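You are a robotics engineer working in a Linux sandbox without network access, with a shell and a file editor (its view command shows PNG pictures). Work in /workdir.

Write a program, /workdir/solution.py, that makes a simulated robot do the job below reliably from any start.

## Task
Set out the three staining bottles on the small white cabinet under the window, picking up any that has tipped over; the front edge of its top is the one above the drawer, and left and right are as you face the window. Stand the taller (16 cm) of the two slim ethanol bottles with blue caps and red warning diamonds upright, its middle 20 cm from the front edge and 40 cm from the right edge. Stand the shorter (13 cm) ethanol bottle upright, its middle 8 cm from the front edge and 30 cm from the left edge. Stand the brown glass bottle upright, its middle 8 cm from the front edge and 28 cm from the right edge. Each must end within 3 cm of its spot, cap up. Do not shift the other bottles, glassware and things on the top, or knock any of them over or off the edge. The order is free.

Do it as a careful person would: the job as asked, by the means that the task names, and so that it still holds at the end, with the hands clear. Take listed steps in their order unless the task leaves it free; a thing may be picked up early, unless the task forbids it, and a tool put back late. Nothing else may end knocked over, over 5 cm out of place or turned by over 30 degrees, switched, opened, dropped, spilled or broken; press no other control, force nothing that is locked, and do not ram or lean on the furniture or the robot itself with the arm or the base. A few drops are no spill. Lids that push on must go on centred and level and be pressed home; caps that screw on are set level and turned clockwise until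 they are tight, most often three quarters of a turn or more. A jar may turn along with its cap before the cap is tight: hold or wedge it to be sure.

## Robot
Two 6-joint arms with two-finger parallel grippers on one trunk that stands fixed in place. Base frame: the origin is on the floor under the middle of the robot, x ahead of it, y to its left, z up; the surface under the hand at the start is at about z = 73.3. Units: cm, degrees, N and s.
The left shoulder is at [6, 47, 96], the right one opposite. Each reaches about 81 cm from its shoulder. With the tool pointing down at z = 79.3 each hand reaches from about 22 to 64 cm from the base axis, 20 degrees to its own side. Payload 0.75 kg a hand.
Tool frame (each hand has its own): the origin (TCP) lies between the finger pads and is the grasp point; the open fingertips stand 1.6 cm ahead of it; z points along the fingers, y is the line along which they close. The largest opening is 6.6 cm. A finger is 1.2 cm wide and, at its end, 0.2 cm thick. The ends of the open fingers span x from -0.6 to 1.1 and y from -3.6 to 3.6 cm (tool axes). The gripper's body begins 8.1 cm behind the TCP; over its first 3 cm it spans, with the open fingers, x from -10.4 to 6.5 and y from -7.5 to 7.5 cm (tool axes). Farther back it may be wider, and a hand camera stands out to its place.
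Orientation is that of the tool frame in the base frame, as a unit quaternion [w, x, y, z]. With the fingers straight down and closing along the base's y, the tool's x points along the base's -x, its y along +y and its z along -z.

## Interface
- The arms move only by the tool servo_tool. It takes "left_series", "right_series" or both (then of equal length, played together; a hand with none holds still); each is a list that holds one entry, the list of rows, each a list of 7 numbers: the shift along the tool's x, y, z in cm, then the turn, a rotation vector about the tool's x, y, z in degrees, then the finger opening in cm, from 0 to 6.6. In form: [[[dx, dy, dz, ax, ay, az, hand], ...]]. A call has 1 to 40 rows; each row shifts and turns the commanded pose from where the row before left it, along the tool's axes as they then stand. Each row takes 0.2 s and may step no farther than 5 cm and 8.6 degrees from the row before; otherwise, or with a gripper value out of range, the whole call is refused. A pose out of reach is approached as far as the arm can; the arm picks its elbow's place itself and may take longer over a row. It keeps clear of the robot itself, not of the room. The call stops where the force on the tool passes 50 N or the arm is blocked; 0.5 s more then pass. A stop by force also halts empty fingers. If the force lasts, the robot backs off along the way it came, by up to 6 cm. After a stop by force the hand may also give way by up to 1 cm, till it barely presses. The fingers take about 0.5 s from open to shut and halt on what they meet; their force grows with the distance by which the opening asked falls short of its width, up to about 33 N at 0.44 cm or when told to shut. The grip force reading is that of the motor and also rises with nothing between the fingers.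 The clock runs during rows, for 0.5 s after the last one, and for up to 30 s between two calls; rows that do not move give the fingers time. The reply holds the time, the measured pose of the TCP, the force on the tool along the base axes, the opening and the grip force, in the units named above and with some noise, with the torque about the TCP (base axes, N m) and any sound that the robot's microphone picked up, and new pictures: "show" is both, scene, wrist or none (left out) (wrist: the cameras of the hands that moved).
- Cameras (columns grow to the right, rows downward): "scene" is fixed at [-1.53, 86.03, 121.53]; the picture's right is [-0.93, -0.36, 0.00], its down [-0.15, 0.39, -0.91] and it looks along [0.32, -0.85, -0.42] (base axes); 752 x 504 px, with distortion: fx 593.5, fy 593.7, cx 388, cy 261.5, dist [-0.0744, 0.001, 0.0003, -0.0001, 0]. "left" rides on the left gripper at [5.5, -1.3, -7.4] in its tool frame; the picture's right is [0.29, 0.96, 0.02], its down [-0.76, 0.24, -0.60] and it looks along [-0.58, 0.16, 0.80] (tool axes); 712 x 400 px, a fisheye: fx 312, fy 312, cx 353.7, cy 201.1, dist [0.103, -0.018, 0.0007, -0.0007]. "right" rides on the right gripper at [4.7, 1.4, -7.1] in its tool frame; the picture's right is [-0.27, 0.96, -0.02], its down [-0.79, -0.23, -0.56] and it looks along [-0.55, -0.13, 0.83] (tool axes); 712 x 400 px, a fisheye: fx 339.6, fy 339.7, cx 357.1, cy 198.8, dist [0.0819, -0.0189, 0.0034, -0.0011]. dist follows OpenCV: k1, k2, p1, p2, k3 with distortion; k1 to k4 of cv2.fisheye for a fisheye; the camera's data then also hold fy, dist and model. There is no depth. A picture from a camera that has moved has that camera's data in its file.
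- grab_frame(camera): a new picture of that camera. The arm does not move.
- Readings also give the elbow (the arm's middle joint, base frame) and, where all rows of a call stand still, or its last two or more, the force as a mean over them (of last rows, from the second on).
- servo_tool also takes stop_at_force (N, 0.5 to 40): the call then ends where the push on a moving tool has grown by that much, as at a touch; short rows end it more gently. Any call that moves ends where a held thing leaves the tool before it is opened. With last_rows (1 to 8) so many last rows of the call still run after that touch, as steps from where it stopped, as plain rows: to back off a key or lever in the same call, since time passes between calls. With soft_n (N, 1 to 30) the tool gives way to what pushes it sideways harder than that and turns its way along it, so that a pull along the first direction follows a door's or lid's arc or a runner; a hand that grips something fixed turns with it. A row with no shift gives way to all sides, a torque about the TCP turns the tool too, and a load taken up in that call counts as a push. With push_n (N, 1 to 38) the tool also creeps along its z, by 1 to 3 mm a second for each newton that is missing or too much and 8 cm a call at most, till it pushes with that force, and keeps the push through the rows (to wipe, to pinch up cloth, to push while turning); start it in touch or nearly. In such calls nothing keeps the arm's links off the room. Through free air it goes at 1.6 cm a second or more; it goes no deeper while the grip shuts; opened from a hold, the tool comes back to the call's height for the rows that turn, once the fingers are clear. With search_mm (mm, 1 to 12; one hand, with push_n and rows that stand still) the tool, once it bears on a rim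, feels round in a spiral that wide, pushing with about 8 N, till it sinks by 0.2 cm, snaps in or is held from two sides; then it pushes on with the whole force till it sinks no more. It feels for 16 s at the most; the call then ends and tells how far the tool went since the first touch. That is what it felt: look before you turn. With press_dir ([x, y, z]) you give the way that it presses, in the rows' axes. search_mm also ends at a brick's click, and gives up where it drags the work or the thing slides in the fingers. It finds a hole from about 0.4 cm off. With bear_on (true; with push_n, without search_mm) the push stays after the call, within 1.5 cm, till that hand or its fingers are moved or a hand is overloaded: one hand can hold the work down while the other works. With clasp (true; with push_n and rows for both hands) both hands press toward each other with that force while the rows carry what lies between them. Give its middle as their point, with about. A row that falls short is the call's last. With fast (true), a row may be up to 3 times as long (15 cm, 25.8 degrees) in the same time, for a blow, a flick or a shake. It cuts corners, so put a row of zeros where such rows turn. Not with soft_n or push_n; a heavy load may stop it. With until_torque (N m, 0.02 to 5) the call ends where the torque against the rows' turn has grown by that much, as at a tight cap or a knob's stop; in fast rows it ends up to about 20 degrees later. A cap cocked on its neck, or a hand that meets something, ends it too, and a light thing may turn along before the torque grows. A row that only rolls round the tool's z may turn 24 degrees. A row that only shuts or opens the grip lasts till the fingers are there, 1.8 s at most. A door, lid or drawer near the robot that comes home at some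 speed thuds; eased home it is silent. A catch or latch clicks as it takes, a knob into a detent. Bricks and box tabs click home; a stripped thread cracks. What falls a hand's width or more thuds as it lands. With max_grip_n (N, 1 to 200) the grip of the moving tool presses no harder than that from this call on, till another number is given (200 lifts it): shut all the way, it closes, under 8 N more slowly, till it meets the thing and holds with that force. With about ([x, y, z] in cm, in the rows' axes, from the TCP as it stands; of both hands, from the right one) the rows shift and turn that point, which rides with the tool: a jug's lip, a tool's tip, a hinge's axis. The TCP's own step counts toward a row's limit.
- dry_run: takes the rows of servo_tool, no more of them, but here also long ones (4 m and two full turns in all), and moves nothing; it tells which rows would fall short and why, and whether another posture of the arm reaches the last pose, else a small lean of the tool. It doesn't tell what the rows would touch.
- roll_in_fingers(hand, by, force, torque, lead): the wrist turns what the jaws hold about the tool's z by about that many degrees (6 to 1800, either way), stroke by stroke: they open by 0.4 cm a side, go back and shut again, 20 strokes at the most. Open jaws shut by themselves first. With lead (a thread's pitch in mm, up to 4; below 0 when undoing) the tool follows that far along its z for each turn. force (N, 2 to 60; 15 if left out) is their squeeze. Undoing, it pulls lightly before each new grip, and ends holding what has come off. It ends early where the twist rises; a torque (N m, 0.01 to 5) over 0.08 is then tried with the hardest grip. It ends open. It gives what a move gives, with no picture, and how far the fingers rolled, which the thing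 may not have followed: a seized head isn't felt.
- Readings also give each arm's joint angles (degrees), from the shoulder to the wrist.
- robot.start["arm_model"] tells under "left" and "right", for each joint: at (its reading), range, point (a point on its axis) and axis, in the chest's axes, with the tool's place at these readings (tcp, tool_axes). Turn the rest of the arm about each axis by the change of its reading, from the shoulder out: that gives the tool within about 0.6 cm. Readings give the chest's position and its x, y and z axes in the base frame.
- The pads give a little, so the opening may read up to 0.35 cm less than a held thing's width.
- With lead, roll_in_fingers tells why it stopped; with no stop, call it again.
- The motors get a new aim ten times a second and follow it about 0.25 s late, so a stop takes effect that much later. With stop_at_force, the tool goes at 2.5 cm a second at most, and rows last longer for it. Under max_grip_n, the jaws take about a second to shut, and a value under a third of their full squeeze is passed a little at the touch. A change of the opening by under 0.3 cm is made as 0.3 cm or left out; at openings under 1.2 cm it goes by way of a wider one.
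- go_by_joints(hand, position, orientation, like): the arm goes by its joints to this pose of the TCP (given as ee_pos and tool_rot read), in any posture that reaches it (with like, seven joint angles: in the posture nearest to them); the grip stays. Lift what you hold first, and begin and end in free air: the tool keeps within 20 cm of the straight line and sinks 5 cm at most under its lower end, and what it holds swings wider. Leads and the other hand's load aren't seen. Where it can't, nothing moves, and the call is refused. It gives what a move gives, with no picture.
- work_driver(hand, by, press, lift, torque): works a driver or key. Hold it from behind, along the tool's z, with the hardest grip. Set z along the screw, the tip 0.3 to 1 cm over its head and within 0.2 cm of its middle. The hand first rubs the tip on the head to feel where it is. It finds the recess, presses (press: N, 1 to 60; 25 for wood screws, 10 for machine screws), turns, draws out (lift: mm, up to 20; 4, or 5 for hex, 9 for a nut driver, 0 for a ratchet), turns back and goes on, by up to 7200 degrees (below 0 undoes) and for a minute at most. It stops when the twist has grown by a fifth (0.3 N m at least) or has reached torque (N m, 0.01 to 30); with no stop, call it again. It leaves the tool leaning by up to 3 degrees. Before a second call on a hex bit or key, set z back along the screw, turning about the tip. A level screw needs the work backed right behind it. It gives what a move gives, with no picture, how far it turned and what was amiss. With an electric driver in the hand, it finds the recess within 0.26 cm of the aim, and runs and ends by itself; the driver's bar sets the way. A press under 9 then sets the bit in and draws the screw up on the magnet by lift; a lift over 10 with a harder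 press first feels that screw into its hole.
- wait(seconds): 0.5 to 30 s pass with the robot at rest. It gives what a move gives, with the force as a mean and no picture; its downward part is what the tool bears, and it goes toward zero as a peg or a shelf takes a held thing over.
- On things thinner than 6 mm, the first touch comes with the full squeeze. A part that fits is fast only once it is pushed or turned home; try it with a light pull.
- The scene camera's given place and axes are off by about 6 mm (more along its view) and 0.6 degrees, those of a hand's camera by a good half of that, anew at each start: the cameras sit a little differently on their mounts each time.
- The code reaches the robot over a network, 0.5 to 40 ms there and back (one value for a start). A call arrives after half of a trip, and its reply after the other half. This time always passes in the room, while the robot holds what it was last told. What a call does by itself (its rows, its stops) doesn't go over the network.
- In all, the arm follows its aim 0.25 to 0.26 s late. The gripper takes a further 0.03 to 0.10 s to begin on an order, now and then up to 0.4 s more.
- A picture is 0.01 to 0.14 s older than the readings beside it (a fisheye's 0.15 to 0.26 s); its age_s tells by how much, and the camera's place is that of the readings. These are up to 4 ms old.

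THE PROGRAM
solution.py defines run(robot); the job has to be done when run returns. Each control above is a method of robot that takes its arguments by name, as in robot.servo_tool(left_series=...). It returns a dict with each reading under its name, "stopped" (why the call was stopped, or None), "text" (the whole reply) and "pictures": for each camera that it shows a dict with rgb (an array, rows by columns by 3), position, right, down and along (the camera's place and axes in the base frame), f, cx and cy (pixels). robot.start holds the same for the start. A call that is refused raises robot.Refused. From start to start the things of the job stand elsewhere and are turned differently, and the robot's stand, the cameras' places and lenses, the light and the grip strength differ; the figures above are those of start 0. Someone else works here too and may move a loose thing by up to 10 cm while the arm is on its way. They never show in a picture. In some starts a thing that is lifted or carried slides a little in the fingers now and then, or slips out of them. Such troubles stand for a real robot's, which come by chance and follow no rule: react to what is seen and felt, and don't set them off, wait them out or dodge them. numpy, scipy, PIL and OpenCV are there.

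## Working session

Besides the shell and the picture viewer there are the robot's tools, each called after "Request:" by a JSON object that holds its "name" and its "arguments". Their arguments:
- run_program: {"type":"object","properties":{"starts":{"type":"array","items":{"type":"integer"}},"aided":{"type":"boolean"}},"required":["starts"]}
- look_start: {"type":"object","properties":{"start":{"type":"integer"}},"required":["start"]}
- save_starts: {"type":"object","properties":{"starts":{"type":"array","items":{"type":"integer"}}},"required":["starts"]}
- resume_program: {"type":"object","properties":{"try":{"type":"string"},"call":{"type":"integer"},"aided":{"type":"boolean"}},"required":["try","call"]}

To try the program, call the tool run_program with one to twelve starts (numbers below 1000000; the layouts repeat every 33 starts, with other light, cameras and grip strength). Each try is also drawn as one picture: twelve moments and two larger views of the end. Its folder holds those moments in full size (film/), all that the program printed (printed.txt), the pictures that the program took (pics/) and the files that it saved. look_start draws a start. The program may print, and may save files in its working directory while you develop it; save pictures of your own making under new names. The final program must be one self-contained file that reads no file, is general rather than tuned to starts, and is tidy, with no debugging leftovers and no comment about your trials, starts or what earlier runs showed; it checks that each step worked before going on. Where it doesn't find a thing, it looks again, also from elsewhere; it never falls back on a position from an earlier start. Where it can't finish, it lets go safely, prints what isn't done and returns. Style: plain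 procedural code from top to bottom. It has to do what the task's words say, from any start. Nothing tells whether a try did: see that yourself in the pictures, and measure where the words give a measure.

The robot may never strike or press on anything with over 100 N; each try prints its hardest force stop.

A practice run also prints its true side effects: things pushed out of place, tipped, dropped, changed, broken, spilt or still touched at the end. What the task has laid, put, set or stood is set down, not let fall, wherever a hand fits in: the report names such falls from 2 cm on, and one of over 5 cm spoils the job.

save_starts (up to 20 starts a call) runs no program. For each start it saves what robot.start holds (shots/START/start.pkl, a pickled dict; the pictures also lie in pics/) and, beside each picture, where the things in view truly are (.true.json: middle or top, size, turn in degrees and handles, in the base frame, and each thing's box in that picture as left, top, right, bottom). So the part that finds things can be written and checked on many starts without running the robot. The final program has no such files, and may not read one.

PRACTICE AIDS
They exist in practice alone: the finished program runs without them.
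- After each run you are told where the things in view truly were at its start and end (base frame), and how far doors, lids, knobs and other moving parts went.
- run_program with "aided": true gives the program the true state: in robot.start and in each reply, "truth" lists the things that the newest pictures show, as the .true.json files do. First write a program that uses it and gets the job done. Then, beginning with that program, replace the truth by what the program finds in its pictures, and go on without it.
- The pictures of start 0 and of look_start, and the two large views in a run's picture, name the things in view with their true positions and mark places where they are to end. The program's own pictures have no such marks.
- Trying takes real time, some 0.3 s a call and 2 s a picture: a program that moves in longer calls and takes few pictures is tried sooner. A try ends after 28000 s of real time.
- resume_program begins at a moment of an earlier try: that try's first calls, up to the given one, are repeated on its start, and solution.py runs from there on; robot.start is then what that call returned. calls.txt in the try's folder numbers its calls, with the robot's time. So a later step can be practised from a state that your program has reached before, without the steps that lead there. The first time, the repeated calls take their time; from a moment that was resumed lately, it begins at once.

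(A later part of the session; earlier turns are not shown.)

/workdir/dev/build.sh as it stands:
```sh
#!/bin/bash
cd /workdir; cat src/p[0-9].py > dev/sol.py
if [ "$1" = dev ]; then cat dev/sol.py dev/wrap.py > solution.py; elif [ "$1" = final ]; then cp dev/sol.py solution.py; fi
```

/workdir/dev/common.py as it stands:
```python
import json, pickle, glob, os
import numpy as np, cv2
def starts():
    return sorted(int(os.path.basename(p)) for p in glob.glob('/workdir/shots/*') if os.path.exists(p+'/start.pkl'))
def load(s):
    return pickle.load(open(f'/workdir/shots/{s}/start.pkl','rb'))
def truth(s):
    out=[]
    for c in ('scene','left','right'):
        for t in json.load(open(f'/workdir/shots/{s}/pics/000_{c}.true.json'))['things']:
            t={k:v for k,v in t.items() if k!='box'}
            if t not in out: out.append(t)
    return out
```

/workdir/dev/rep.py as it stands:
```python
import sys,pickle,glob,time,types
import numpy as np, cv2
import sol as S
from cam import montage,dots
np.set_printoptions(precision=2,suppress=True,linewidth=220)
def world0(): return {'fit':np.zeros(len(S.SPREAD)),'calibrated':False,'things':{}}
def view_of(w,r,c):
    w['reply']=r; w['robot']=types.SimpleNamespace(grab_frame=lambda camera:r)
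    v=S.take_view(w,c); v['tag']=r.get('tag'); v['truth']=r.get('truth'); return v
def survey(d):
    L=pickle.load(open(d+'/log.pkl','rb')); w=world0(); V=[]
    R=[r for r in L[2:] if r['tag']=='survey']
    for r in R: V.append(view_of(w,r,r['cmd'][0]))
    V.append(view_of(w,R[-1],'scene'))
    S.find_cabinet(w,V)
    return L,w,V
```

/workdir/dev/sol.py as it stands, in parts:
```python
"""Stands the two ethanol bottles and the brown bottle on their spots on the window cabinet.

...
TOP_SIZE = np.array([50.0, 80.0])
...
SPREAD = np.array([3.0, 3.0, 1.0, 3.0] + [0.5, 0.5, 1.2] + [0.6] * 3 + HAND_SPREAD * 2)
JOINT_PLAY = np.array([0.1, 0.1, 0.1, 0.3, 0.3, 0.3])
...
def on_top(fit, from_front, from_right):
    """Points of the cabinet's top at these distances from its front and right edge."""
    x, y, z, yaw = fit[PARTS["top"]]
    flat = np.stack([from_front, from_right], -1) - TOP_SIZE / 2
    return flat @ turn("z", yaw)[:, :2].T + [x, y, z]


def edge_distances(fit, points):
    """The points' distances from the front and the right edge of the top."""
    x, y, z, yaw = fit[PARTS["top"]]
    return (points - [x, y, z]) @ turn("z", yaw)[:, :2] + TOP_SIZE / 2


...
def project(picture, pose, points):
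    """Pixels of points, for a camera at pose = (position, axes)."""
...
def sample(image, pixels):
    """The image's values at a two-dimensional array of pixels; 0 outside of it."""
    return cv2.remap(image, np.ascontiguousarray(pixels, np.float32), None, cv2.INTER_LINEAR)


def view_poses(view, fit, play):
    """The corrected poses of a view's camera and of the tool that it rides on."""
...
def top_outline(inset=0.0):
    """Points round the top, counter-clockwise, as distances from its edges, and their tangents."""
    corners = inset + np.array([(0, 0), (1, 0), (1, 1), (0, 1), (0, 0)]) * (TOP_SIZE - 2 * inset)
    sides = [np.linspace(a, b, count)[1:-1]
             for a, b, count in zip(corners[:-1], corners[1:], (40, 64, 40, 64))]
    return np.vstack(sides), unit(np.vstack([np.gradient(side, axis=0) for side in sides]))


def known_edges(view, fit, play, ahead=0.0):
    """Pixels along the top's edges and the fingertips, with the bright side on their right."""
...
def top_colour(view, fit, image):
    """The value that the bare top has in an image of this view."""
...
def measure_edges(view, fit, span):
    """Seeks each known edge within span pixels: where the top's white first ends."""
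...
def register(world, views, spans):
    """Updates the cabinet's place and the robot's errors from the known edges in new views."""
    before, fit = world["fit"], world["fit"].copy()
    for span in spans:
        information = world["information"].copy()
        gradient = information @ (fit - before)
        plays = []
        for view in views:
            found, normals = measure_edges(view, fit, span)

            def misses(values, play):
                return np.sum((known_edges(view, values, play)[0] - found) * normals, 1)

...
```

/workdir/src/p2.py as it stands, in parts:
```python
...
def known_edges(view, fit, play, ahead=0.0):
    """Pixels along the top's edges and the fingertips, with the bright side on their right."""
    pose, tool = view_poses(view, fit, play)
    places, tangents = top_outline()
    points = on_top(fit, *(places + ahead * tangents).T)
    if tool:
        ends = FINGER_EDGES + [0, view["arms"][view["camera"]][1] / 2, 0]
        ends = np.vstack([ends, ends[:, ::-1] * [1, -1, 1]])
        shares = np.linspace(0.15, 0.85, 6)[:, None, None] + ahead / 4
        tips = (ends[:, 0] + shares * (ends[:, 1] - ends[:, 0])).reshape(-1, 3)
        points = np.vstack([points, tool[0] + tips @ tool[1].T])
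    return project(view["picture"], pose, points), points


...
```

```bash
cd /workdir/dev && ./build.sh && python3 t_cal.py 2>&1 | cut -c1-200
```

```text
006_start0 1.7s top err [-0.94  0.34  0.44 -0.4 ] [109, 59, 67, 111, 108, 82, 53, 91, 88]
    sag [-0.2   0.05 -0.48 -0.14 -0.02] [-0.4   0.17 -0.8   0.84 -0.02] off [-0.11 -0.39  0.66  2.09 -1.01  2.52]
006_start16 1.7s top err [-1.59 -0.07  0.02 -0.01] [105, 80, 74, 104, 86, 62, 69, 76, 157]
    sag [-0.1  -0.03 -0.22 -0.09 -0.  ] [-0.31  0.04  0.04  0.25 -0.  ] off [ 0.71 -0.09  0.67 -0.82  0.99  2.9 ]
006_start5 1.6s top err [-2.2   0.92  0.37 -0.26] [96, 45, 66, 96, 87, 59, 44, 81, 111]
    sag [-0.25  0.13 -0.12 -0.02 -0.  ] [-0.24  0.09 -0.21 -0.02 -0.01] off [-0.46 -0.12  0.36  3.58  2.49 -1.91]
006_start7 1.6s top err [-0.18  0.09  0.35  1.31] [111, 58, 68, 87, 107, 66, 65, 88, 140]
    sag [-0.   -0.08 -0.4  -0.19 -0.  ] [-0.   -0.12 -0.56 -0.26 -0.  ] off [ 0.52 -0.45 -0.36 -1.67 -1.94  0.51]
007_start1 1.6s top err [-0.87  0.54  0.35 -0.06] [103, 40, 53, 77, 111, 34, 44, 51, 133]
    sag [ 0.18 -0.1  -0.86 -0.29 -0.  ] [ 0.3   0.25 -0.84 -0.22 -0.01] off [-0.22 -0.32  0.2  -0.12 -0.47  0.23]
007_start10 1.6s top err [-1.17 -0.42  0.91 -0.51] [92, 32, 48, 107, 82, 51, 53, 33, 152]
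    sag [-0.2  -0.05 -0.56 -0.47 -0.01] [ 0.1  -0.37 -1.    0.27 -0.01] off [-0.72 -0.62  0.59  1.64  1.33  3.4 ]
007_start13 1.6s top err [-1.98 -0.12  0.46  0.87] [65, 48, 59, 42, 112, 45, 48, 73, 82]
    sag [ 0.01  0.07 -0.42  0.23 -0.03] [ 0.01  0.07 -0.42  0.23 -0.03] off [ 0.73 -0.34  0.19 -0.14  1.68  0.17]
007_start14 1.7s top err [-1.69  0.95  0.13  1.4 ] [106, 66, 46, 74, 85, 30, 57, 63, 44]
    sag [-0.07  0.08 -0.33 -0.32 -0.  ] [ 0.56  0.57 -1.02  0.16 -0.02] off [ 2.17 -0.46  0.02 -2.08 -0.66 -2.39]
007_start19 1.6s top err [-0.87  0.27  0.37  1.09] [58, 56, 51, 52, 60, 53, 68, 44, 59]
    sag [ 0.16 -0.03 -0.46 -0.33 -0.01] [ 0.35  0.15 -0.15 -0.68 -0.01] off [-0.58 -0.11  0.16  2.51 -2.49  2.22]
007_start22 1.7s top err [-1.09 -0.23  0.47  0.09] [103, 68, 62, 110, 107, 40, 30, 36, 154]
    sag [-0.36  0.11 -0.28  0.03  0.01] [-0.17  0.18  0.24 -0.13  0.01] off [-0.58  0.19  0.18  2.59 -1.7  -2.75]
007_start3 1.6s top err [-1.58  0.59  0.42  0.03] [97, 80, 69, 95, 94, 94, 72, 107, 120]
    sag [-0.29  0.14 -0.31  0.17  0.  ] [-0.1   0.15  0.12 -0.12 -0.02] off [-0.52 -0.12  0.72  2.97 -0.96  0.3 ]
007_start4 1.6s top err [-1.89 -0.2   0.47 -1.02] [107, 57, 62, 102, 97, 86, 67, 89, 125]
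    sag [-0.33  0.03 -1.   -0.23 -0.  ] [ 0.1   0.35 -1.25 -0.29 -0.01] off [ 0.56 -0.93  0.65 -1.78 -0.57 -0.46]
007_start5 1.6s top err [-2.03  0.8   0.22 -0.17] [98, 48, 79, 108, 84, 32, 47, 73, 111]
    sag [-0.01  0.09 -0.15  0.14  0.  ] [ 0.1   0.04  0.71  0.33 -0.01] off [-0.61 -0.19  0.54  3.28  2.14 -2.2 ]
007_start6 1.5s top err [-1.93 -0.66  0.27 -0.47] [85, 27, 66, 55, 94, 36, 57, 94, 118]
    sag [ 0.09  0.03 -0.57 -0.11  0.01] [ 0.09  0.03 -0.57 -0.11  0.01] off [ 0.26  0.46  0.17 -2.14  2.18  0.94]
```

```bash
cd /workdir && python3 - <<'E'
s=open('src/p2.py').read()
s=s.replace("ends = np.vstack([ends, ends[:, ::-1] * [1, -1, 1]])","ends = np.vstack([ends[:, ::-1], ends * [1, -1, 1]])").replace("bright side on their right","bright side on their left")
open('src/p2.py','w').write(s)
E
cd dev && ./build.sh && sed -i "s/start14/start4/" t_cal.py && python3 t_cal.py 2>&1 | grep top | cut -c1-200
```

```text
006_start0 1.6s top err [-1.1   0.05  0.5  -0.38] [129, 91, 93, 126, 139, 119, 85, 110, 86]
006_start16 1.6s top err [-1.6   0.02  0.19 -0.04] [125, 86, 87, 127, 121, 89, 85, 95, 156]
006_start5 1.6s top err [-2.22  0.45  0.17 -0.34] [118, 76, 99, 114, 112, 87, 68, 90, 111]
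006_start7 1.5s top err [-0.59  0.24  0.44  1.02] [138, 80, 90, 109, 142, 92, 80, 114, 146]
007_start1 1.5s top err [-0.72  0.3   0.42 -0.05] [129, 61, 72, 89, 133, 47, 70, 62, 131]
007_start10 1.5s top err [-1.13 -0.49  0.99 -0.62] [112, 60, 75, 123, 113, 77, 78, 64, 149]
007_start13 1.5s top err [-2.09 -0.08  0.46  0.57] [92, 66, 91, 57, 148, 66, 69, 115, 80]
007_start14 1.5s top err [-1.6   0.7   0.19  0.57] [134, 87, 68, 102, 108, 57, 87, 69, 45]
007_start19 1.6s top err [-0.73  0.5   0.23  0.85] [67, 77, 66, 62, 82, 74, 74, 61, 64]
007_start22 1.5s top err [-0.93 -0.24  0.46  0.3 ] [117, 78, 79, 121, 123, 49, 52, 56, 152]
007_start3 1.6s top err [-1.46  0.11  0.2   0.05] [129, 114, 95, 119, 115, 136, 94, 124, 117]
007_start4 1.6s top err [-1.3  -0.11  0.29 -0.7 ] [138, 72, 110, 117, 133, 106, 98, 119, 130]
007_start5 1.5s top err [-2.18  0.57  0.14 -0.29] [122, 84, 97, 124, 102, 75, 66, 84, 113]
007_start6 1.5s top err [-1.66 -0.22  0.44 -0.4 ] [109, 57, 95, 67, 124, 63, 83, 101, 119]
```

View /workdir/view/a.jpg

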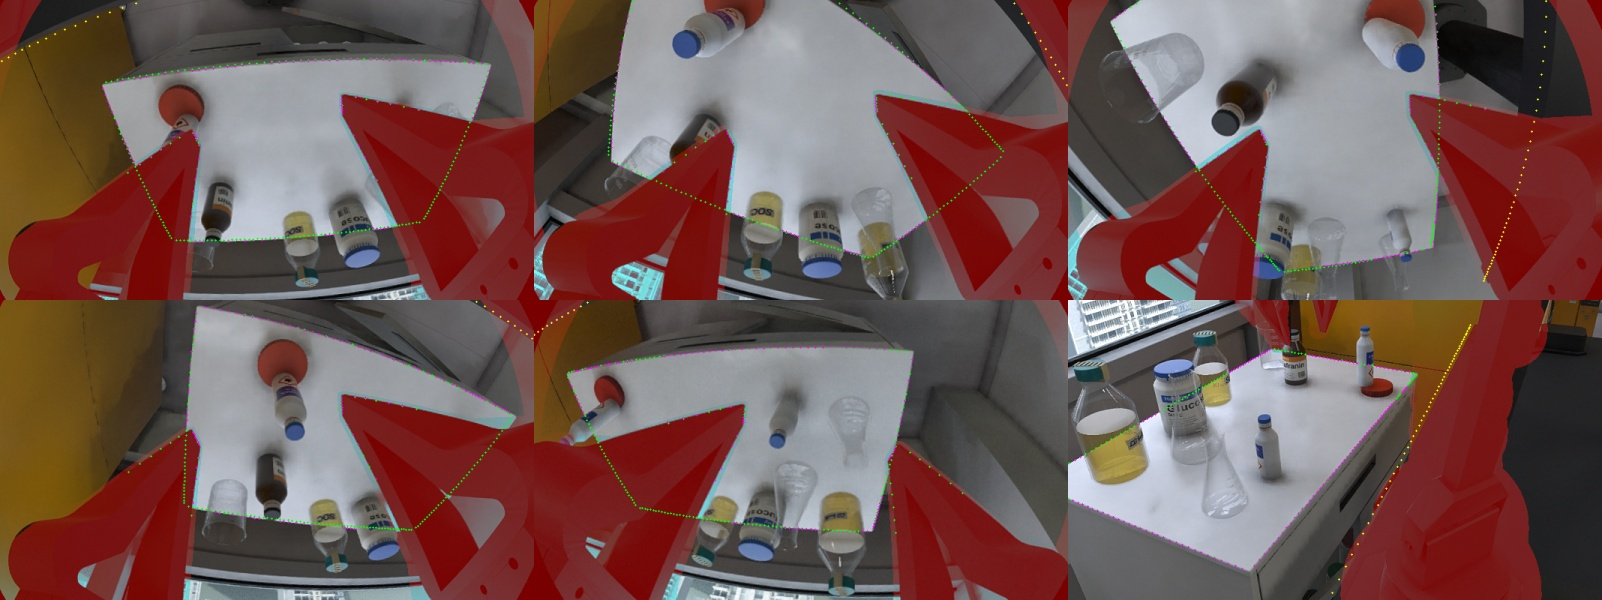

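```bash
cd /workdir/dev && cat > t_cal2.py <<'E'
from rep import *
for d in sorted(glob.glob('../runs/00[67]*'))[:8]:
  for size in ((50,80),(49,80),(48,80),(51,80)):
    S.TOP_SIZE[:]=size
    L,w,V=survey(d)
    top=[t for r in L for t in r['truth'] if 'top' in t][0]
    res=[]
    for v in V:
        f,n=S.measure_edges(v,w['fit'],8); m=np.sum((S.known_edges(v,w['fit'],v['play'])[0]-f)*n,1); m[~n.any(1)]=np.nan; res.append(np.r_[m,[np.nan]*(236-len(m))])
    res=np.array(res)
    print(d[8:],size,'top err',w['fit'][:4]-[*top['top'],top['yaw']+90],sum(int(v['edge hits']) for v in V),'med %.2f'%np.nanmedian(abs(res)),'play',np.std([v['play'] for v in V[:-1]],0),'scene',w['fit'][4:10],'j1',w['fit'][[16,34]])
E
python3 t_cal2.py | cut -c1-220
```

```text
006_start0 (50, 80) top err [-1.1   0.05  0.5  -0.38] 978 med 0.28 play [0.05 0.04 0.02 0.2  0.22 0.46] scene [ 0.24 -0.37  0.7  -0.09 -0.09 -0.13] j1 [ 0.71 -0.3 ]
006_start0 (49, 80) top err [-2.33  0.25  0.56 -0.05] 919 med 0.36 play [0.05 0.05 0.04 0.17 0.23 0.45] scene [ 0.22 -0.02  0.75  0.02  0.31 -0.62] j1 [ 0.69 -0.4 ]
006_start0 (48, 80) top err [-3.33  0.16  0.46 -0.02] 857 med 0.43 play [0.04 0.04 0.05 0.19 0.33 0.42] scene [ 0.4   0.26  0.83  0.07  0.71 -0.88] j1 [ 1.02 -0.74]
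006_start0 (51, 80) top err [ 0.1   0.03  0.26 -0.49] 965 med 0.34 play [0.05 0.05 0.02 0.21 0.2  0.44] scene [ 0.22 -0.52  0.68 -0.2  -0.53  0.15] j1 [ 0.62 -0.26]
006_start16 (50, 80) top err [-1.6   0.02  0.19 -0.04] 971 med 0.38 play [0.06 0.04 0.03 0.11 0.29 0.51] scene [ 0.32 -0.24  0.69 -0.13 -0.15  0.01] j1 [-0.13  0.74]
006_start16 (49, 80) top err [-2.55  0.13  0.6  -0.16] 878 med 0.59 play [0.05 0.05 0.04 0.07 0.32 0.46] scene [ 0.52  0.36  1.63  0.27  0.09 -0.08] j1 [0.48 0.39]
006_start16 (48, 80) top err [-3.08  0.16  1.01 -0.36] 795 med 0.64 play [0.05 0.05 0.05 0.08 0.39 0.45] scene [0.63 0.97 2.62 0.68 0.13 0.01] j1 [ 1.28 -0.28]
006_start16 (51, 80) top err [-0.69  0.41 -0.48  0.12] 943 med 0.47 play [0.06 0.04 0.02 0.15 0.22 0.51] scene [ 0.11 -0.52 -0.59 -0.58 -0.35 -0.01] j1 [-0.63  1.17]
006_start5 (50, 80) top err [-2.22  0.45  0.17 -0.34] 875 med 0.59 play [0.07 0.02 0.02 0.24 0.27 0.56] scene [0.35 0.11 1.44 0.29 0.39 0.17] j1 [-0.16 -0.98]
006_start5 (49, 80) top err [-3.15  0.87  0.34 -0.38] 845 med 0.63 play [0.07 0.05 0.04 0.24 0.3  0.53] scene [ 0.32  0.37  1.65  0.4   0.63 -0.11] j1 [ 0.22 -1.26]
006_start5 (48, 80) top err [-2.79 -0.07 -0.94 -0.03] 734 med 0.60 play [0.06 0.02 0.02 0.24 0.2  0.5 ] scene [ 0.51  0.12  1.23 -0.08  0.15  0.09] j1 [0.97 1.47]
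006_start5 (51, 80) top err [-1.25  0.07 -0.09 -0.39] 881 med 0.58 play [0.07 0.05 0.03 0.27 0.27 0.55] scene [ 0.33 -0.2   1.08  0.1   0.15  0.43] j1 [-0.38 -0.76]
006_start7 (50, 80) top err [-0.59  0.24  0.44  1.02] 991 med 0.34 play [0.06 0.05 0.02 0.16 0.31 0.52] scene [ 0.7  -0.17  0.3   0.65  0.33 -0.33] j1 [0.54 0.81]
006_start7 (49, 80) top err [-1.67  0.5   0.8   0.94] 924 med 0.43 play [0.05 0.05 0.04 0.13 0.31 0.46] scene [ 0.85  0.39  0.92  0.99  0.6  -0.5 ] j1 [0.78 0.65]
006_start7 (48, 80) top err [-2.58  0.43  0.91  0.75] 851 med 0.60 play [0.05 0.06 0.06 0.14 0.37 0.47] scene [ 0.92  0.74  1.46  1.2   0.81 -0.5 ] j1 [0.97 0.19]
006_start7 (51, 80) top err [ 0.35  0.3  -0.08  1.07] 977 med 0.37 play [0.06 0.06 0.03 0.2  0.25 0.48] scene [ 0.59 -0.58 -0.67  0.26  0.1  -0.18] j1 [0.04 1.11]
007_start1 (50, 80) top err [-0.72  0.3   0.42 -0.05] 794 med 0.41 play [0.09 0.01 0.02 0.36 0.24 0.59] scene [ 0.14 -0.33  1.07 -0.03  0.31  0.08] j1 [-0.95 -0.77]
007_start1 (49, 80) top err [-1.73  0.62  0.92 -0.01] 793 med 0.47 play [0.08 0.02 0.03 0.35 0.25 0.56] scene [ 0.24  0.15  1.5   0.32  0.54 -0.18] j1 [-0.46 -0.88]
007_start1 (48, 80) top err [-2.66  0.94  1.28  0.17] 748 med 0.60 play [0.08 0.03 0.03 0.36 0.28 0.55] scene [ 0.49  0.57  1.86  0.61  0.64 -0.49] j1 [-0.15 -1.02]
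007_start1 (51, 80) top err [ 0.13 -0.41 -0.29 -0.19] 810 med 0.47 play [0.09 0.02 0.03 0.32 0.24 0.62] scene [ 0.17 -0.74  1.06 -0.35  0.12  0.4 ] j1 [-1.49 -0.86]
007_start10 (50, 80) top err [-1.13 -0.49  0.99 -0.62] 851 med 0.45 play [0.09 0.02 0.02 0.19 0.26 0.66] scene [-0.25 -0.08  0.67  0.14  0.1  -0.46] j1 [-0.81 -1.81]
007_start10 (49, 80) top err [-2.31 -0.22  1.36 -0.68] 797 med 0.54 play [0.09 0.02 0.03 0.15 0.27 0.65] scene [-0.05  0.48  1.23  0.46  0.4  -0.66] j1 [-0.65 -1.82]
007_start10 (48, 80) top err [-3.25 -0.53  1.9  -0.82] 764 med 0.57 play [0.08 0.02 0.03 0.1  0.32 0.6 ] scene [ 0.15  0.74  2.24  0.87  0.59 -0.71] j1 [-0.73 -2.34]
007_start10 (51, 80) top err [-0.17 -0.36  0.48 -0.55] 839 med 0.47 play [0.08 0.03 0.03 0.22 0.24 0.63] scene [-0.25 -0.43 -0.25 -0.24 -0.2  -0.25] j1 [-1.28 -1.51]
007_start13 (50, 80) top err [-2.09 -0.08  0.46  0.57] 784 med 0.37 play [0.08 0.02 0.01 0.35 0.14 0.5 ] scene [ 0.18  0.02  2.23 -0.55 -0.01 -0.41] j1 [-0.56  0.93]
007_start13 (49, 80) top err [-2.92  0.25  0.5   0.56] 757 med 0.39 play [0.07 0.02 0.02 0.37 0.12 0.46] scene [ 0.33  0.37  1.77 -0.51  0.35 -0.6 ] j1 [-0.39  0.93]
007_start13 (48, 80) top err [-3.93  0.49  0.78  0.25] 706 med 0.58 play [0.08 0.03 0.02 0.37 0.16 0.48] scene [ 0.45  0.57  1.16 -0.48  0.85 -0.59] j1 [0.18 1.  ]
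007_start13 (51, 80) top err [-1.38 -0.28  0.29  0.33] 766 med 0.40 play [0.08 0.03 0.02 0.32 0.17 0.6 ] scene [ 0.04 -0.17  2.4  -0.63 -0.27 -0.08] j1 [-0.69  1.08]
007_start14 (50, 80) top err [-1.6   0.7   0.19  0.57] 757 med 0.44 play [0.07 0.05 0.04 0.21 0.23 0.51] scene [-0.2   0.03 -0.09 -0.08 -0.64  0.46] j1 [-0.61  1.29]
007_start14 (49, 80) top err [-2.41  0.61  0.27  0.79] 715 med 0.57 play [0.07 0.04 0.04 0.2  0.25 0.47] scene [-0.27  0.14 -0.1  -0.2  -0.92  0.45] j1 [-0.17  0.76]
007_start14 (48, 80) top err [-3.09  0.28  0.58  0.29] 673 med 0.60 play [0.06 0.02 0.02 0.13 0.25 0.5 ] scene [-0.31  0.16 -0.12 -0.25 -0.99  0.73] j1 [0.21 0.13]
007_start14 (51, 80) top err [-0.58  0.3   0.16  0.56] 761 med 0.44 play [0.08 0.06 0.04 0.25 0.24 0.56] scene [-0.08 -0.05 -0.06  0.05 -0.22  0.33] j1 [-1.01  1.41]
```

```bash
cd /workdir/dev && ls ../runs/007_start1 ../runs/007_start1/pics | head -30; cat > t_cal2.py <<'E'
from rep import *
S.JOINT_PLAY[:]=[.3,.3,.3,.8,.8,1.5]
A=[]
for d in sorted(glob.glob('../runs/00[67]*')):
    L,w,V=survey(d)
    top=[t for r in L for t in r['truth'] if 'top' in t][0]
    res=[]
    for v in V:
        f,n=S.measure_edges(v,w['fit'],8); m=np.sum((S.known_edges(v,w['fit'],v['play'])[0]-f)*n,1); m[~n.any(1)]=np.nan; res.append(np.r_[m,[np.nan]*(236-len(m))])
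    res=np.array(res); A.append(res)
    print(d[8:],'top err',w['fit'][:4]-[*top['top'],top['yaw']+90],sum(int(v['edge hits']) for v in V),'med %.2f'%np.nanmedian(abs(res)),'play6',np.array([v['play'][5] for v in V[:-1]]).round(1))
A=np.array(A)
for k in range(9): print(k,[ '%.2f/%.2f'%(np.nanmedian(A[:,k,a:b]),np.nanmedian(abs(A[:,k,a:b]))) for a,b in ((0,38),(38,100),(100,138),(138,200),(200,236))])
E
python3 t_cal2.py 2>/dev/null| cut -c1-220
```

```text
../runs/007_start1:
calls.txt
film
film.png
log.pkl
pics
printed.txt
solution.py

../runs/007_start1/pics:
000_left.json
000_left.png
000_right.json
000_right.png
000_scene.json
000_scene.png
001_left.json
001_left.png
001_scene.json
001_scene.png
002_right.json
002_right.png
003_right.json
003_right.png
004_right.json
004_right.png
006_right.json
006_right.png
007_left.json
007_left.png
006_start0 top err [-1.07 -0.22  0.39 -0.49] 1008 med 0.22 play6 [ 0.1  1.   1.  -1.4  0.1 -0.7 -0.5  1.1]
006_start16 top err [-1.74  0.    0.09 -0.16] 1006 med 0.25 play6 [ 0.   1.2  0.9 -1.3  0.5 -0.9 -0.7  1.6]
006_start5 top err [-2.52  0.52  0.34 -0.47] 997 med 0.33 play6 [-0.2  0.8  0.7 -1.7  0.1 -1.  -2.1  2.1]
006_start7 top err [-0.63 -0.01  0.26  0.83] 1077 med 0.21 play6 [-0.2  1.3  0.5 -1.2  0.5 -1.4 -0.6  1.8]
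007_start1 top err [-1.12 -0.07  0.5  -0.19] 996 med 0.22 play6 [-0.1  1.5  1.4 -2.5  0.9 -2.2 -1.4  3. ]
007_start10 top err [-1.67 -0.46  0.99 -0.72] 998 med 0.24 play6 [ 0.3  1.5  1.8 -2.5  0.2 -1.5 -1.4  2. ]
007_start13 top err [-2.14 -0.32  0.47 -0.31] 928 med 0.22 play6 [ 0.6  1.3  1.4 -2.9  0.9 -1.7 -1.1  2.4]
007_start14 top err [-1.47  0.01  0.69  0.41] 879 med 0.25 play6 [ 0.1  0.2  1.  -1.9  0.3 -2.6 -0.9  2.5]
007_start19 top err [-0.92  0.38  0.29  0.73] 646 med 0.29 play6 [ 0.7  0.5  0.9 -1.2  0.5 -0.7 -0.4  0.7]
007_start22 top err [-1.46 -0.07  0.73  0.23] 1004 med 0.21 play6 [-0.2  1.1  0.7 -1.8  0.7 -2.5 -1.4  2.8]
007_start3 top err [-1.42  0.04  0.25  0.04] 1076 med 0.19 play6 [-0.1  0.7  0.8 -1.1  0.2 -0.5 -0.8  1.1]
007_start4 top err [-1.12 -0.23  0.19 -0.65] 1100 med 0.18 play6 [-0.3  1.   0.9 -1.6  0.2 -1.4 -0.8  1.2]
007_start5 top err [-2.37  0.47  0.21 -0.37] 1003 med 0.33 play6 [-0.6  0.5  0.6 -0.9  0.5 -2.6 -1.5  2.5]
007_start6 top err [-1.69 -0.24  0.36 -0.41] 968 med 0.28 play6 [-0.5  1.8  1.6 -2.5  0.8 -2.1 -1.8  2.4]
0 ['0.08/0.15', '-0.21/0.24', '0.04/0.13', '-0.09/0.26', '-0.02/0.44']
1 ['0.07/0.48', '0.08/0.22', '0.30/0.46', '0.15/0.26', '-0.02/0.50']
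2 ['0.03/0.24', '-0.04/0.11', '-0.05/0.62', '-0.02/0.14', '0.10/0.46']
3 ['-0.05/0.11', '-0.09/0.20', '-0.14/0.14', '-0.07/0.20', '0.01/0.59']
4 ['0.08/0.17', '-0.22/0.36', '0.14/0.17', '-0.06/0.23', '-0.01/0.64']
5 ['0.70/0.75', '0.00/0.16', '0.10/0.40', '0.05/0.29', '-0.03/0.61']
6 ['-0.07/0.46', '-0.02/0.14', '0.00/0.21', '-0.01/0.19', '0.02/0.54']
7 ['0.02/0.07', '-0.43/0.58', '-0.04/0.10', '-0.12/0.22', '-0.05/0.41']
8 ['0.02/0.11', '-0.06/0.25', '-0.02/0.11', '-0.03/0.13', 'nan/nan']
```

```bash
cd /workdir/dev && cat > t_cal3.py <<'E'
from rep import *
from scipy.optimize import least_squares
S.JOINT_PLAY[:]=[.3,.3,.3,.8,.8,1.5]
for d in sorted(glob.glob('../runs/00[67]*')):
    L,w,V=survey(d)
    T=[t for r in L[:10] for t in r['truth']]
    top=[t for t in T if 'top' in t][0]
    sh=min([t for t in T if t['name']=='ethanol bottle'],key=lambda t:t['size'][2])
    cap=np.array(sh['centre'])+[0,0,sh['size'][2]/2-.4]
    e=w['fit'][:3]-top['top']; obs=[]
    for v in V:
        im=v['picture']['rgb'].astype('f4')/S.top_colour(v,w['fit'],v['picture']['rgb']); b=((im[...,2]-im[...,0])/(im[...,2]+im[...,0]+.05)>.25).astype('u1')
        n,lab,st,cen=cv2.connectedComponentsWithStats(b); p=S.project(v['picture'],v['pose'],cap+e)
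        k=np.argmin(np.linalg.norm(cen-p,axis=1)+1e3*(st[:,4]<30))
        if np.linalg.norm(cen[k]-p)<14 and S.sample(cv2.erode(v['free'],np.ones((25,25))),p[None,None])[0,0]>.9: obs.append((v,cen[k]))
    r=least_squares(lambda x:np.concatenate([S.project(v['picture'],v['pose'],x)-c for v,c in obs]),cap+e,loss='soft_l1')
    f=np.zeros(46); f[:4]=[*top['top'],top['yaw']+90]
    print(d[8:],'top err',e,'cap err',r.x-cap,'uv err',S.edge_distances(w['fit'],r.x)-S.edge_distances(f,cap),len(obs),'%.1f'%r.fun.std())
E
python3 t_cal3.py 2>&1| cut -c1-220; python3 -c "
import json;print([t for t in json.load(open('/workdir/shots/0/pics/000_scene.true.json'))['things'] if 'top' in t])"
```

```text
006_start0 top err [-1.07 -0.22  0.39] cap err [-0.42 -0.18 -0.01] uv err [ 0.49 -0.13] 4 1.1
006_start16 top err [-1.74  0.    0.09] cap err [-1.17  0.12  0.02] uv err [0.52 0.06] 5 1.0
006_start5 top err [-2.52  0.52  0.34] cap err [-1.6   0.34 -0.05] uv err [ 0.78 -0.25] 6 1.6
006_start7 top err [-0.63 -0.01  0.26] cap err [-0.13  0.21  0.06] uv err [0.73 0.43] 4 1.2
007_start1 top err [-1.12 -0.07  0.5 ] cap err [-0.39  0.19  0.21] uv err [0.67 0.21] 6 2.1
007_start10 top err [-1.67 -0.46  0.99] cap err [-0.93 -0.17  0.91] uv err [0.5  0.11] 4 2.0
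007_start13 top err [-2.14 -0.32  0.47] cap err [-1.51 -0.5   0.03] uv err [ 0.51 -0.33] 3 1.1
007_start14 top err [-1.47  0.01  0.69] cap err [-0.88  0.11 -0.03] uv err [0.7  0.26] 3 2.2
007_start19 top err [-0.92  0.38  0.29] cap err [-0.67  0.54 -0.18] uv err [0.5  0.32] 3 2.1
007_start22 top err [-1.46 -0.07  0.73] cap err [-0.72  0.36  0.41] uv err [0.81 0.46] 6 2.2
007_start3 top err [-1.42  0.04  0.25] cap err [-0.71 -0.27 -0.06] uv err [ 0.75 -0.23] 5 1.1
007_start4 top err [-1.12 -0.23  0.19] cap err [-0.49 -0.14 -0.04] uv err [ 0.42 -0.03] 6 1.4
007_start5 top err [-2.37  0.47  0.21] cap err [-1.53  0.3  -0.06] uv err [ 0.73 -0.21] 6 1.8
007_start6 top err [-1.69 -0.24  0.36] cap err [-0.7  -0.18  0.14] uv err [0.86 0.04] 6 2.8
[{'name': 'window cabinet top', 'top': [53.0, 6.0, 73.3], 'size': [76.0, 46.0], 'yaw': -84.0}]
```

```bash
cd /workdir/dev && cat > t_size.py <<'E'
from rep import *
from common import *
D=[]
for s in starts():
    r=load(s); top=[t for t in truth(s) if 'top' in t]
    if not top: continue
    top=top[0]; w=world0(); w['fit'][:4]=[*top['top'],top['yaw']+90]; sp=S.SPREAD.copy(); sp[:4]=[.05,.05,.05,.3]; w['information']=np.diag(sp**-2.)
    f0=w['fit'].copy(); v=view_of(w,r,'scene'); S.register(w,[v],(24,18,12,8,5,4))
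    if v['edge hits']<60: continue
    f,n=S.measure_edges(v,w['fit'],4); D.append((v,f0,w['fit']-f0,f,n))
print(len(D),np.mean([d[2][:10] for d in D],0),np.std([d[2][:10] for d in D],0))
P,T=S.top_outline(); side=np.repeat(range(4),[38,62,38,62]); out=T@[[0,-1],[1,0]]
def res(d,x,G):
    v,f0,_,f,n=d; ff=f0.copy(); ff[3:10]+=x; ff[2]+=G[4]
    return ((S.project(v['picture'],S.view_poses(v,ff,0)[0],S.on_top(ff,*(P+out*G[side][:,None]).T))-f)*n).sum(1)
for sz in (2,.01):
  G=np.zeros(5); X=[d[2][3:10].copy() for d in D]; sd=np.array([.3,.5,.5,1.,.6,.6,.6]); sg=np.array([2,2,2,2,sz])
  for it in range(6):
    H=np.diag(1/sg**2); b=G/sg**2; keep=[]
    for d,x in zip(D,X):
        e=res(d,x,G); w=1/np.sqrt(1+(e/.5)**2)/1.5
        Jx=np.array([(res(d,x+k*.01,G)-e)/.01 for k in np.eye(7)]).T*w[:,None]; Jg=np.array([(res(d,x,G+k*.01)-e)/.01 for k in np.eye(5)]).T*w[:,None]
        A=np.linalg.inv(Jx.T@Jx+np.diag(1/sd**2)); bx=Jx.T@(e*w)+x/sd**2; C=Jx.T@Jg
        H+=Jg.T@Jg-C.T@A@C; b+=Jg.T@(e*w)-C.T@A@bx; keep.append((A,bx,C))
    dG=-np.linalg.solve(H,b); G+=dG
    for x,(A,bx,C) in zip(X,keep): x-=A@(bx+C@dG)
  print('right,back,left,front,z',G,np.sqrt(np.diag(np.linalg.inv(H)))); print(np.mean(X,0),np.std(X,0))
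E
python3 t_size.py 2>&1| cut -c1-220
```

```text
49 [-0.    0.    0.    0.1  -0.29  0.07  1.33 -0.05 -0.14 -0.12] [0.   0.   0.   0.14 0.24 0.3  0.69 0.36 0.32 0.24]
right,back,left,front,z [ 0.42  0.42  0.41  0.52 -0.14] [0.54 0.27 0.22 0.11 0.21]
[-0.02 -0.   -0.    0.01 -0.13 -0.07 -0.03] [0.14 0.24 0.28 0.57 0.37 0.32 0.24]
right,back,left,front,z [ 0.13  0.28  0.53  0.54 -0.  ] [0.29 0.15 0.13 0.1  0.01]
[-0.02 -0.   -0.02  0.02 -0.12 -0.07 -0.03] [0.14 0.24 0.28 0.57 0.37 0.32 0.24]
```

```bash
cd /workdir/dev && sed -i 's/^TOP_SIZE = .*/TOP_SIZE = np.array([50.9, 80.8])/' ../src/p1.py && ./build.sh && python3 t_cal3.py 2>&1| cut -c1-220
```

```text
006_start0 top err [-0.29 -0.22  0.02] cap err [-0.1  -0.08 -0.13] uv err [ 0.03 -0.01] 4 0.8
006_start16 top err [-1.06 -0.15 -0.43] cap err [-0.94  0.   -0.28] uv err [0.11 0.14] 5 0.7
006_start5 top err [-1.78  0.46  0.04] cap err [-1.27  0.36 -0.12] uv err [ 0.38 -0.17] 6 1.6
006_start7 top err [ 0.1  -0.04 -0.16] cap err [ 0.12  0.14 -0.12] uv err [0.27 0.41] 5 0.7
007_start1 top err [-0.46 -0.09 -0.  ] cap err [-0.23  0.13  0.05] uv err [0.18 0.17] 7 2.0
007_start10 top err [-0.89 -0.47  0.54] cap err [-0.5   0.09  0.7 ] uv err [0.18 0.4 ] 5 1.7
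007_start13 top err [-1.44 -0.31  0.17] cap err [-1.34 -0.35  0.14] uv err [ 0.03 -0.11] 4 1.8
007_start14 top err [-0.84  0.04  0.26] cap err [-0.79  0.12  0.09] uv err [0.2  0.22] 4 2.3
007_start19 top err [-0.32  0.54 -0.14] cap err [-0.52  0.57 -0.24] uv err [0.1  0.25] 3 1.5
007_start22 top err [-0.67 -0.01  0.34] cap err [-0.4   0.45  0.24] uv err [0.37 0.53] 6 2.0
007_start3 top err [-0.59 -0.08 -0.01] cap err [-0.35 -0.2  -0.07] uv err [ 0.3  -0.06] 5 1.0
007_start4 top err [-0.32 -0.32 -0.13] cap err [-0.13 -0.14 -0.11] uv err [-0.03  0.03] 6 1.1
007_start5 top err [-1.61  0.44 -0.09] cap err [-1.22  0.31 -0.15] uv err [ 0.3  -0.18] 6 1.9
007_start6 top err [-0.95  0.01  0.05] cap err [-0.34 -0.03 -0.03] uv err [ 0.51 -0.08] 5 1.7
```

```bash
cd /workdir/dev && python3 - <<'E'
from common import *
import collections
np.set_printoptions(precision=3,suppress=True,linewidth=200)
print(*truth(1),sep='\n')
A=collections.defaultdict(list); tl=[]
for s in starts():
    for t in truth(s):
        if 'top' in t: continue
        n=t['name']+('+' if t['size'][2]>{'ethanol bottle':14.5,'media bottle':20}.get(t['name'],17) else '')
        A[n].append([*t['size'],t['size'][0]/t['size'][2]])
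        if t.get('tilt',0)>1: tl.append((s,t['tilt']))
for n,a in A.items(): print(n,len(a),np.min(a,0),np.max(a,0))
print(tl)
E
cat prof.py | head -40
```

```text
{'name': 'ethanol bottle', 'centre': [48.2, -21.7, 74.8], 'size': [4.2, 4.2, 15.4], 'yaw': -84.0, 'tilt': 90, 'foot_top_z': [71.8, 77.8]}
{'name': 'window cabinet top', 'top': [53.7, 3.1, 72.8], 'size': [76.0, 46.0], 'yaw': -90.0}
{'name': 'ethanol bottle', 'centre': [36.8, 23.0, 79.0], 'size': [4.2, 4.2, 12.5], 'yaw': 101.0, 'tilt': 0, 'foot_top_z': [72.7, 85.3]}
{'name': 'reagent bottle', 'centre': [58.5, -14.3, 80.8], 'size': [6.3, 6.3, 16.2], 'yaw': 125.0, 'tilt': 0, 'foot_top_z': [72.7, 88.9]}
{'name': 'glass beaker', 'centre': [58.9, -25.4, 79.1], 'size': [9.8, 9.4, 12.7], 'yaw': -136.0, 'tilt': 0, 'foot_top_z': [72.7, 85.5]}
{'name': 'powder jar cap', 'centre': [34.1, -21.5, 73.6], 'size': [8.5, 8.5, 1.8], 'yaw': -89.0, 'tilt': 0, 'foot_top_z': [72.7, 74.5]}
{'name': 'conical flask', 'centre': [49.6, 14.4, 81.9], 'size': [10.5, 10.5, 18.3], 'yaw': -146.0, 'tilt': 0, 'foot_top_z': [72.7, 91.0]}
{'name': 'conical flask', 'centre': [40.7, 33.1, 80.0], 'size': [8.4, 8.4, 14.5], 'yaw': -90.0, 'tilt': 0, 'foot_top_z': [72.7, 87.3]}
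{'name': 'media bottle', 'centre': [69.9, 0.7, 81.7], 'size': [8.6, 8.6, 18.0], 'yaw': -26.0, 'tilt': 0, 'foot_top_z': [72.7, 90.7]}
{'name': 'powder jar', 'centre': [67.7, 14.1, 80.1], 'size': [9.3, 9.3, 14.7], 'yaw': -105.0, 'tilt': 0, 'foot_top_z': [72.7, 87.4]}
from reg import *
def rect(c,Rc,t,base,ax,H,D,S=480):
    s=np.cross(ax,base+ax*H/2-t); s/=np.linalg.norm(s)
    hh=np.linspace(1.15,-.1,S)[:,None,None]*H; px=1.25*H/S
    ww=np.arange(-.7*D,.7*D,px)[None,:,None]
    uv=project(c,base+hh*ax+ww*s,Rc,t)
    im=cv2.remap(c['rgb'][:,:,::-1].copy(),uv[...,0].astype('f4'),uv[...,1].astype('f4'),cv2.INTER_CUBIC)
    im=np.clip(im*1.3,0,255).astype('u1')
    for k in range(11):
        y=int((1.15-k/10)/1.25*S); im[y,::6]=(0,255,0); cv2.putText(im,str(k),(0,y),0,.4,(0,255,255))
    for f in (-.5,-.25,0,.25,.5): im[::6,int((f+.7)*D/px)]=(0,255,0)
    return im
ims=[]
L=pickle.load(open('../runs/006_start0/log.pkl','rb'))
r=L[4]; h='right'; x=register(r,h,(53,6,73.3,5.7))[0]; c=r['pictures'][h]
ax=turn('z',6)[:,0]; ims.append(rect(c,*corrected(c,pose(r,h)[0],x),np.array([49.9,-18.5,75.55])-ax*8.05,ax,16.1,4.4))
def scene(s,name,k):
    while 1:
        try: return scene1(s,name,k)
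        except (IndexError,FileNotFoundError): s+=1; assert s<60
def scene1(s,name,k):
    d=load(s); c=d['pictures']['scene']
    t=sorted([t for t in json.load(open(f'/workdir/shots/{s}/pics/000_scene.true.json'))['things'] if t['name']==name],key=lambda t:-t['size'][2])[k]
    H,D=t['size'][2],t['size'][0]; b=np.array(t['centre'])-[0,0,H/2]
    c=dict(c); box=t['box']; 
    a=np.linspace(0,6.3,40); uv=project(c,np.array(t['centre']))
    c['cx']+=(box[0]+box[2])/2-uv[0]
    lo=project(c,b+np.c_[np.cos(a),np.sin(a),0*a]*D/2*.92)[:,1].max(); c['cy']+=box[3]-lo
    return rect(c,None,np.array(c['position']),b,np.array([0,0,1.]),H,D)
for a in [(5,'ethanol bottle',1),(5,'reagent bottle',0),(14,'reagent bottle',0),(5,'conical flask',0),(3,'conical flask',1)]: ims.append(scene(*a))
im2=[scene(*a) for a in [(3,'powder jar',0),(0,'media bottle',1),(5,'media bottle',0)]]
L=pickle.load(open('../runs/006_start5/log.pkl','rb'))
r=L[2]; x=register(r,h,(57.8,-.2,73.7,-2))[0]; c=r['pictures'][h]
im2.append(rect(c,*corrected(c,pose(r,h)[0],x),np.array([64.3,-31.6,73.7]),np.array([0,0,1.]),12.7,9.8))
montage([np.hstack(ims),np.hstack(im2)],1,'../view/a.jpg')Traceback (most recent call last):
  File "<stdin>", line 9, in <module>
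KeyError: 'size'
```

```bash
cd /workdir/dev && python3 - <<'E'
from common import *
import collections
np.set_printoptions(precision=3,suppress=True,linewidth=200)
A=collections.defaultdict(list); tl=[]
for s in starts():
    for t in truth(s):
        if 'top' in t or 'size' not in t or len(t['size'])<3: continue
        n=t['name']+('+' if t['size'][2]>{'ethanol bottle':14.5,'media bottle':20}.get(t['name'],17) else '')
        A[n].append([*t['size'],t['size'][0]/t['size'][2]])
        if t.get('tilt',0) not in (0,90): tl.append((s,t['tilt']))
for n,a in A.items(): print(n,len(a),np.min(a,0),np.max(a,0))
print(tl)
E
python3 prof.py
```

```text
ethanol bottle+ 52 [ 4.1    4.1   14.9    0.272] [ 4.8    4.8   17.3    0.278]
ethanol bottle 52 [ 4.1    4.1   12.1    0.333] [ 4.8    4.8   14.1    0.341]
reagent bottle 52 [ 6.1    6.1   13.9    0.389] [ 7.1    7.1   16.2    0.504]
powder jar cap 52 [8.5   8.5   1.8   4.722] [8.5   8.5   1.8   4.722]
conical flask+ 52 [10.5   10.5   18.3    0.574] [10.5   10.5   18.3    0.574]
conical flask 52 [ 8.4    8.4   14.5    0.579] [ 8.4    8.4   14.5    0.579]
powder jar 34 [ 8.4    8.4   14.3    0.512] [ 9.7    9.7   16.6    0.655]
media bottle 37 [ 8.6    8.6   18.     0.478] [ 8.6    8.6   18.     0.478]
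media bottle+ 25 [10.8   10.8   22.6    0.478] [10.8   10.8   22.6    0.478]
glass beaker 44 [ 9.8    9.4   12.7    0.772] [ 9.8    9.4   12.7    0.772]
tip box 4 [12.     8.5    6.4    1.875] [12.     8.5    6.4    1.875]
wrapped label tape roll 5 [6.4   6.4   1.8   3.556] [6.8   6.8   1.9   3.579]
[(10, 180), (49, 180)]
```

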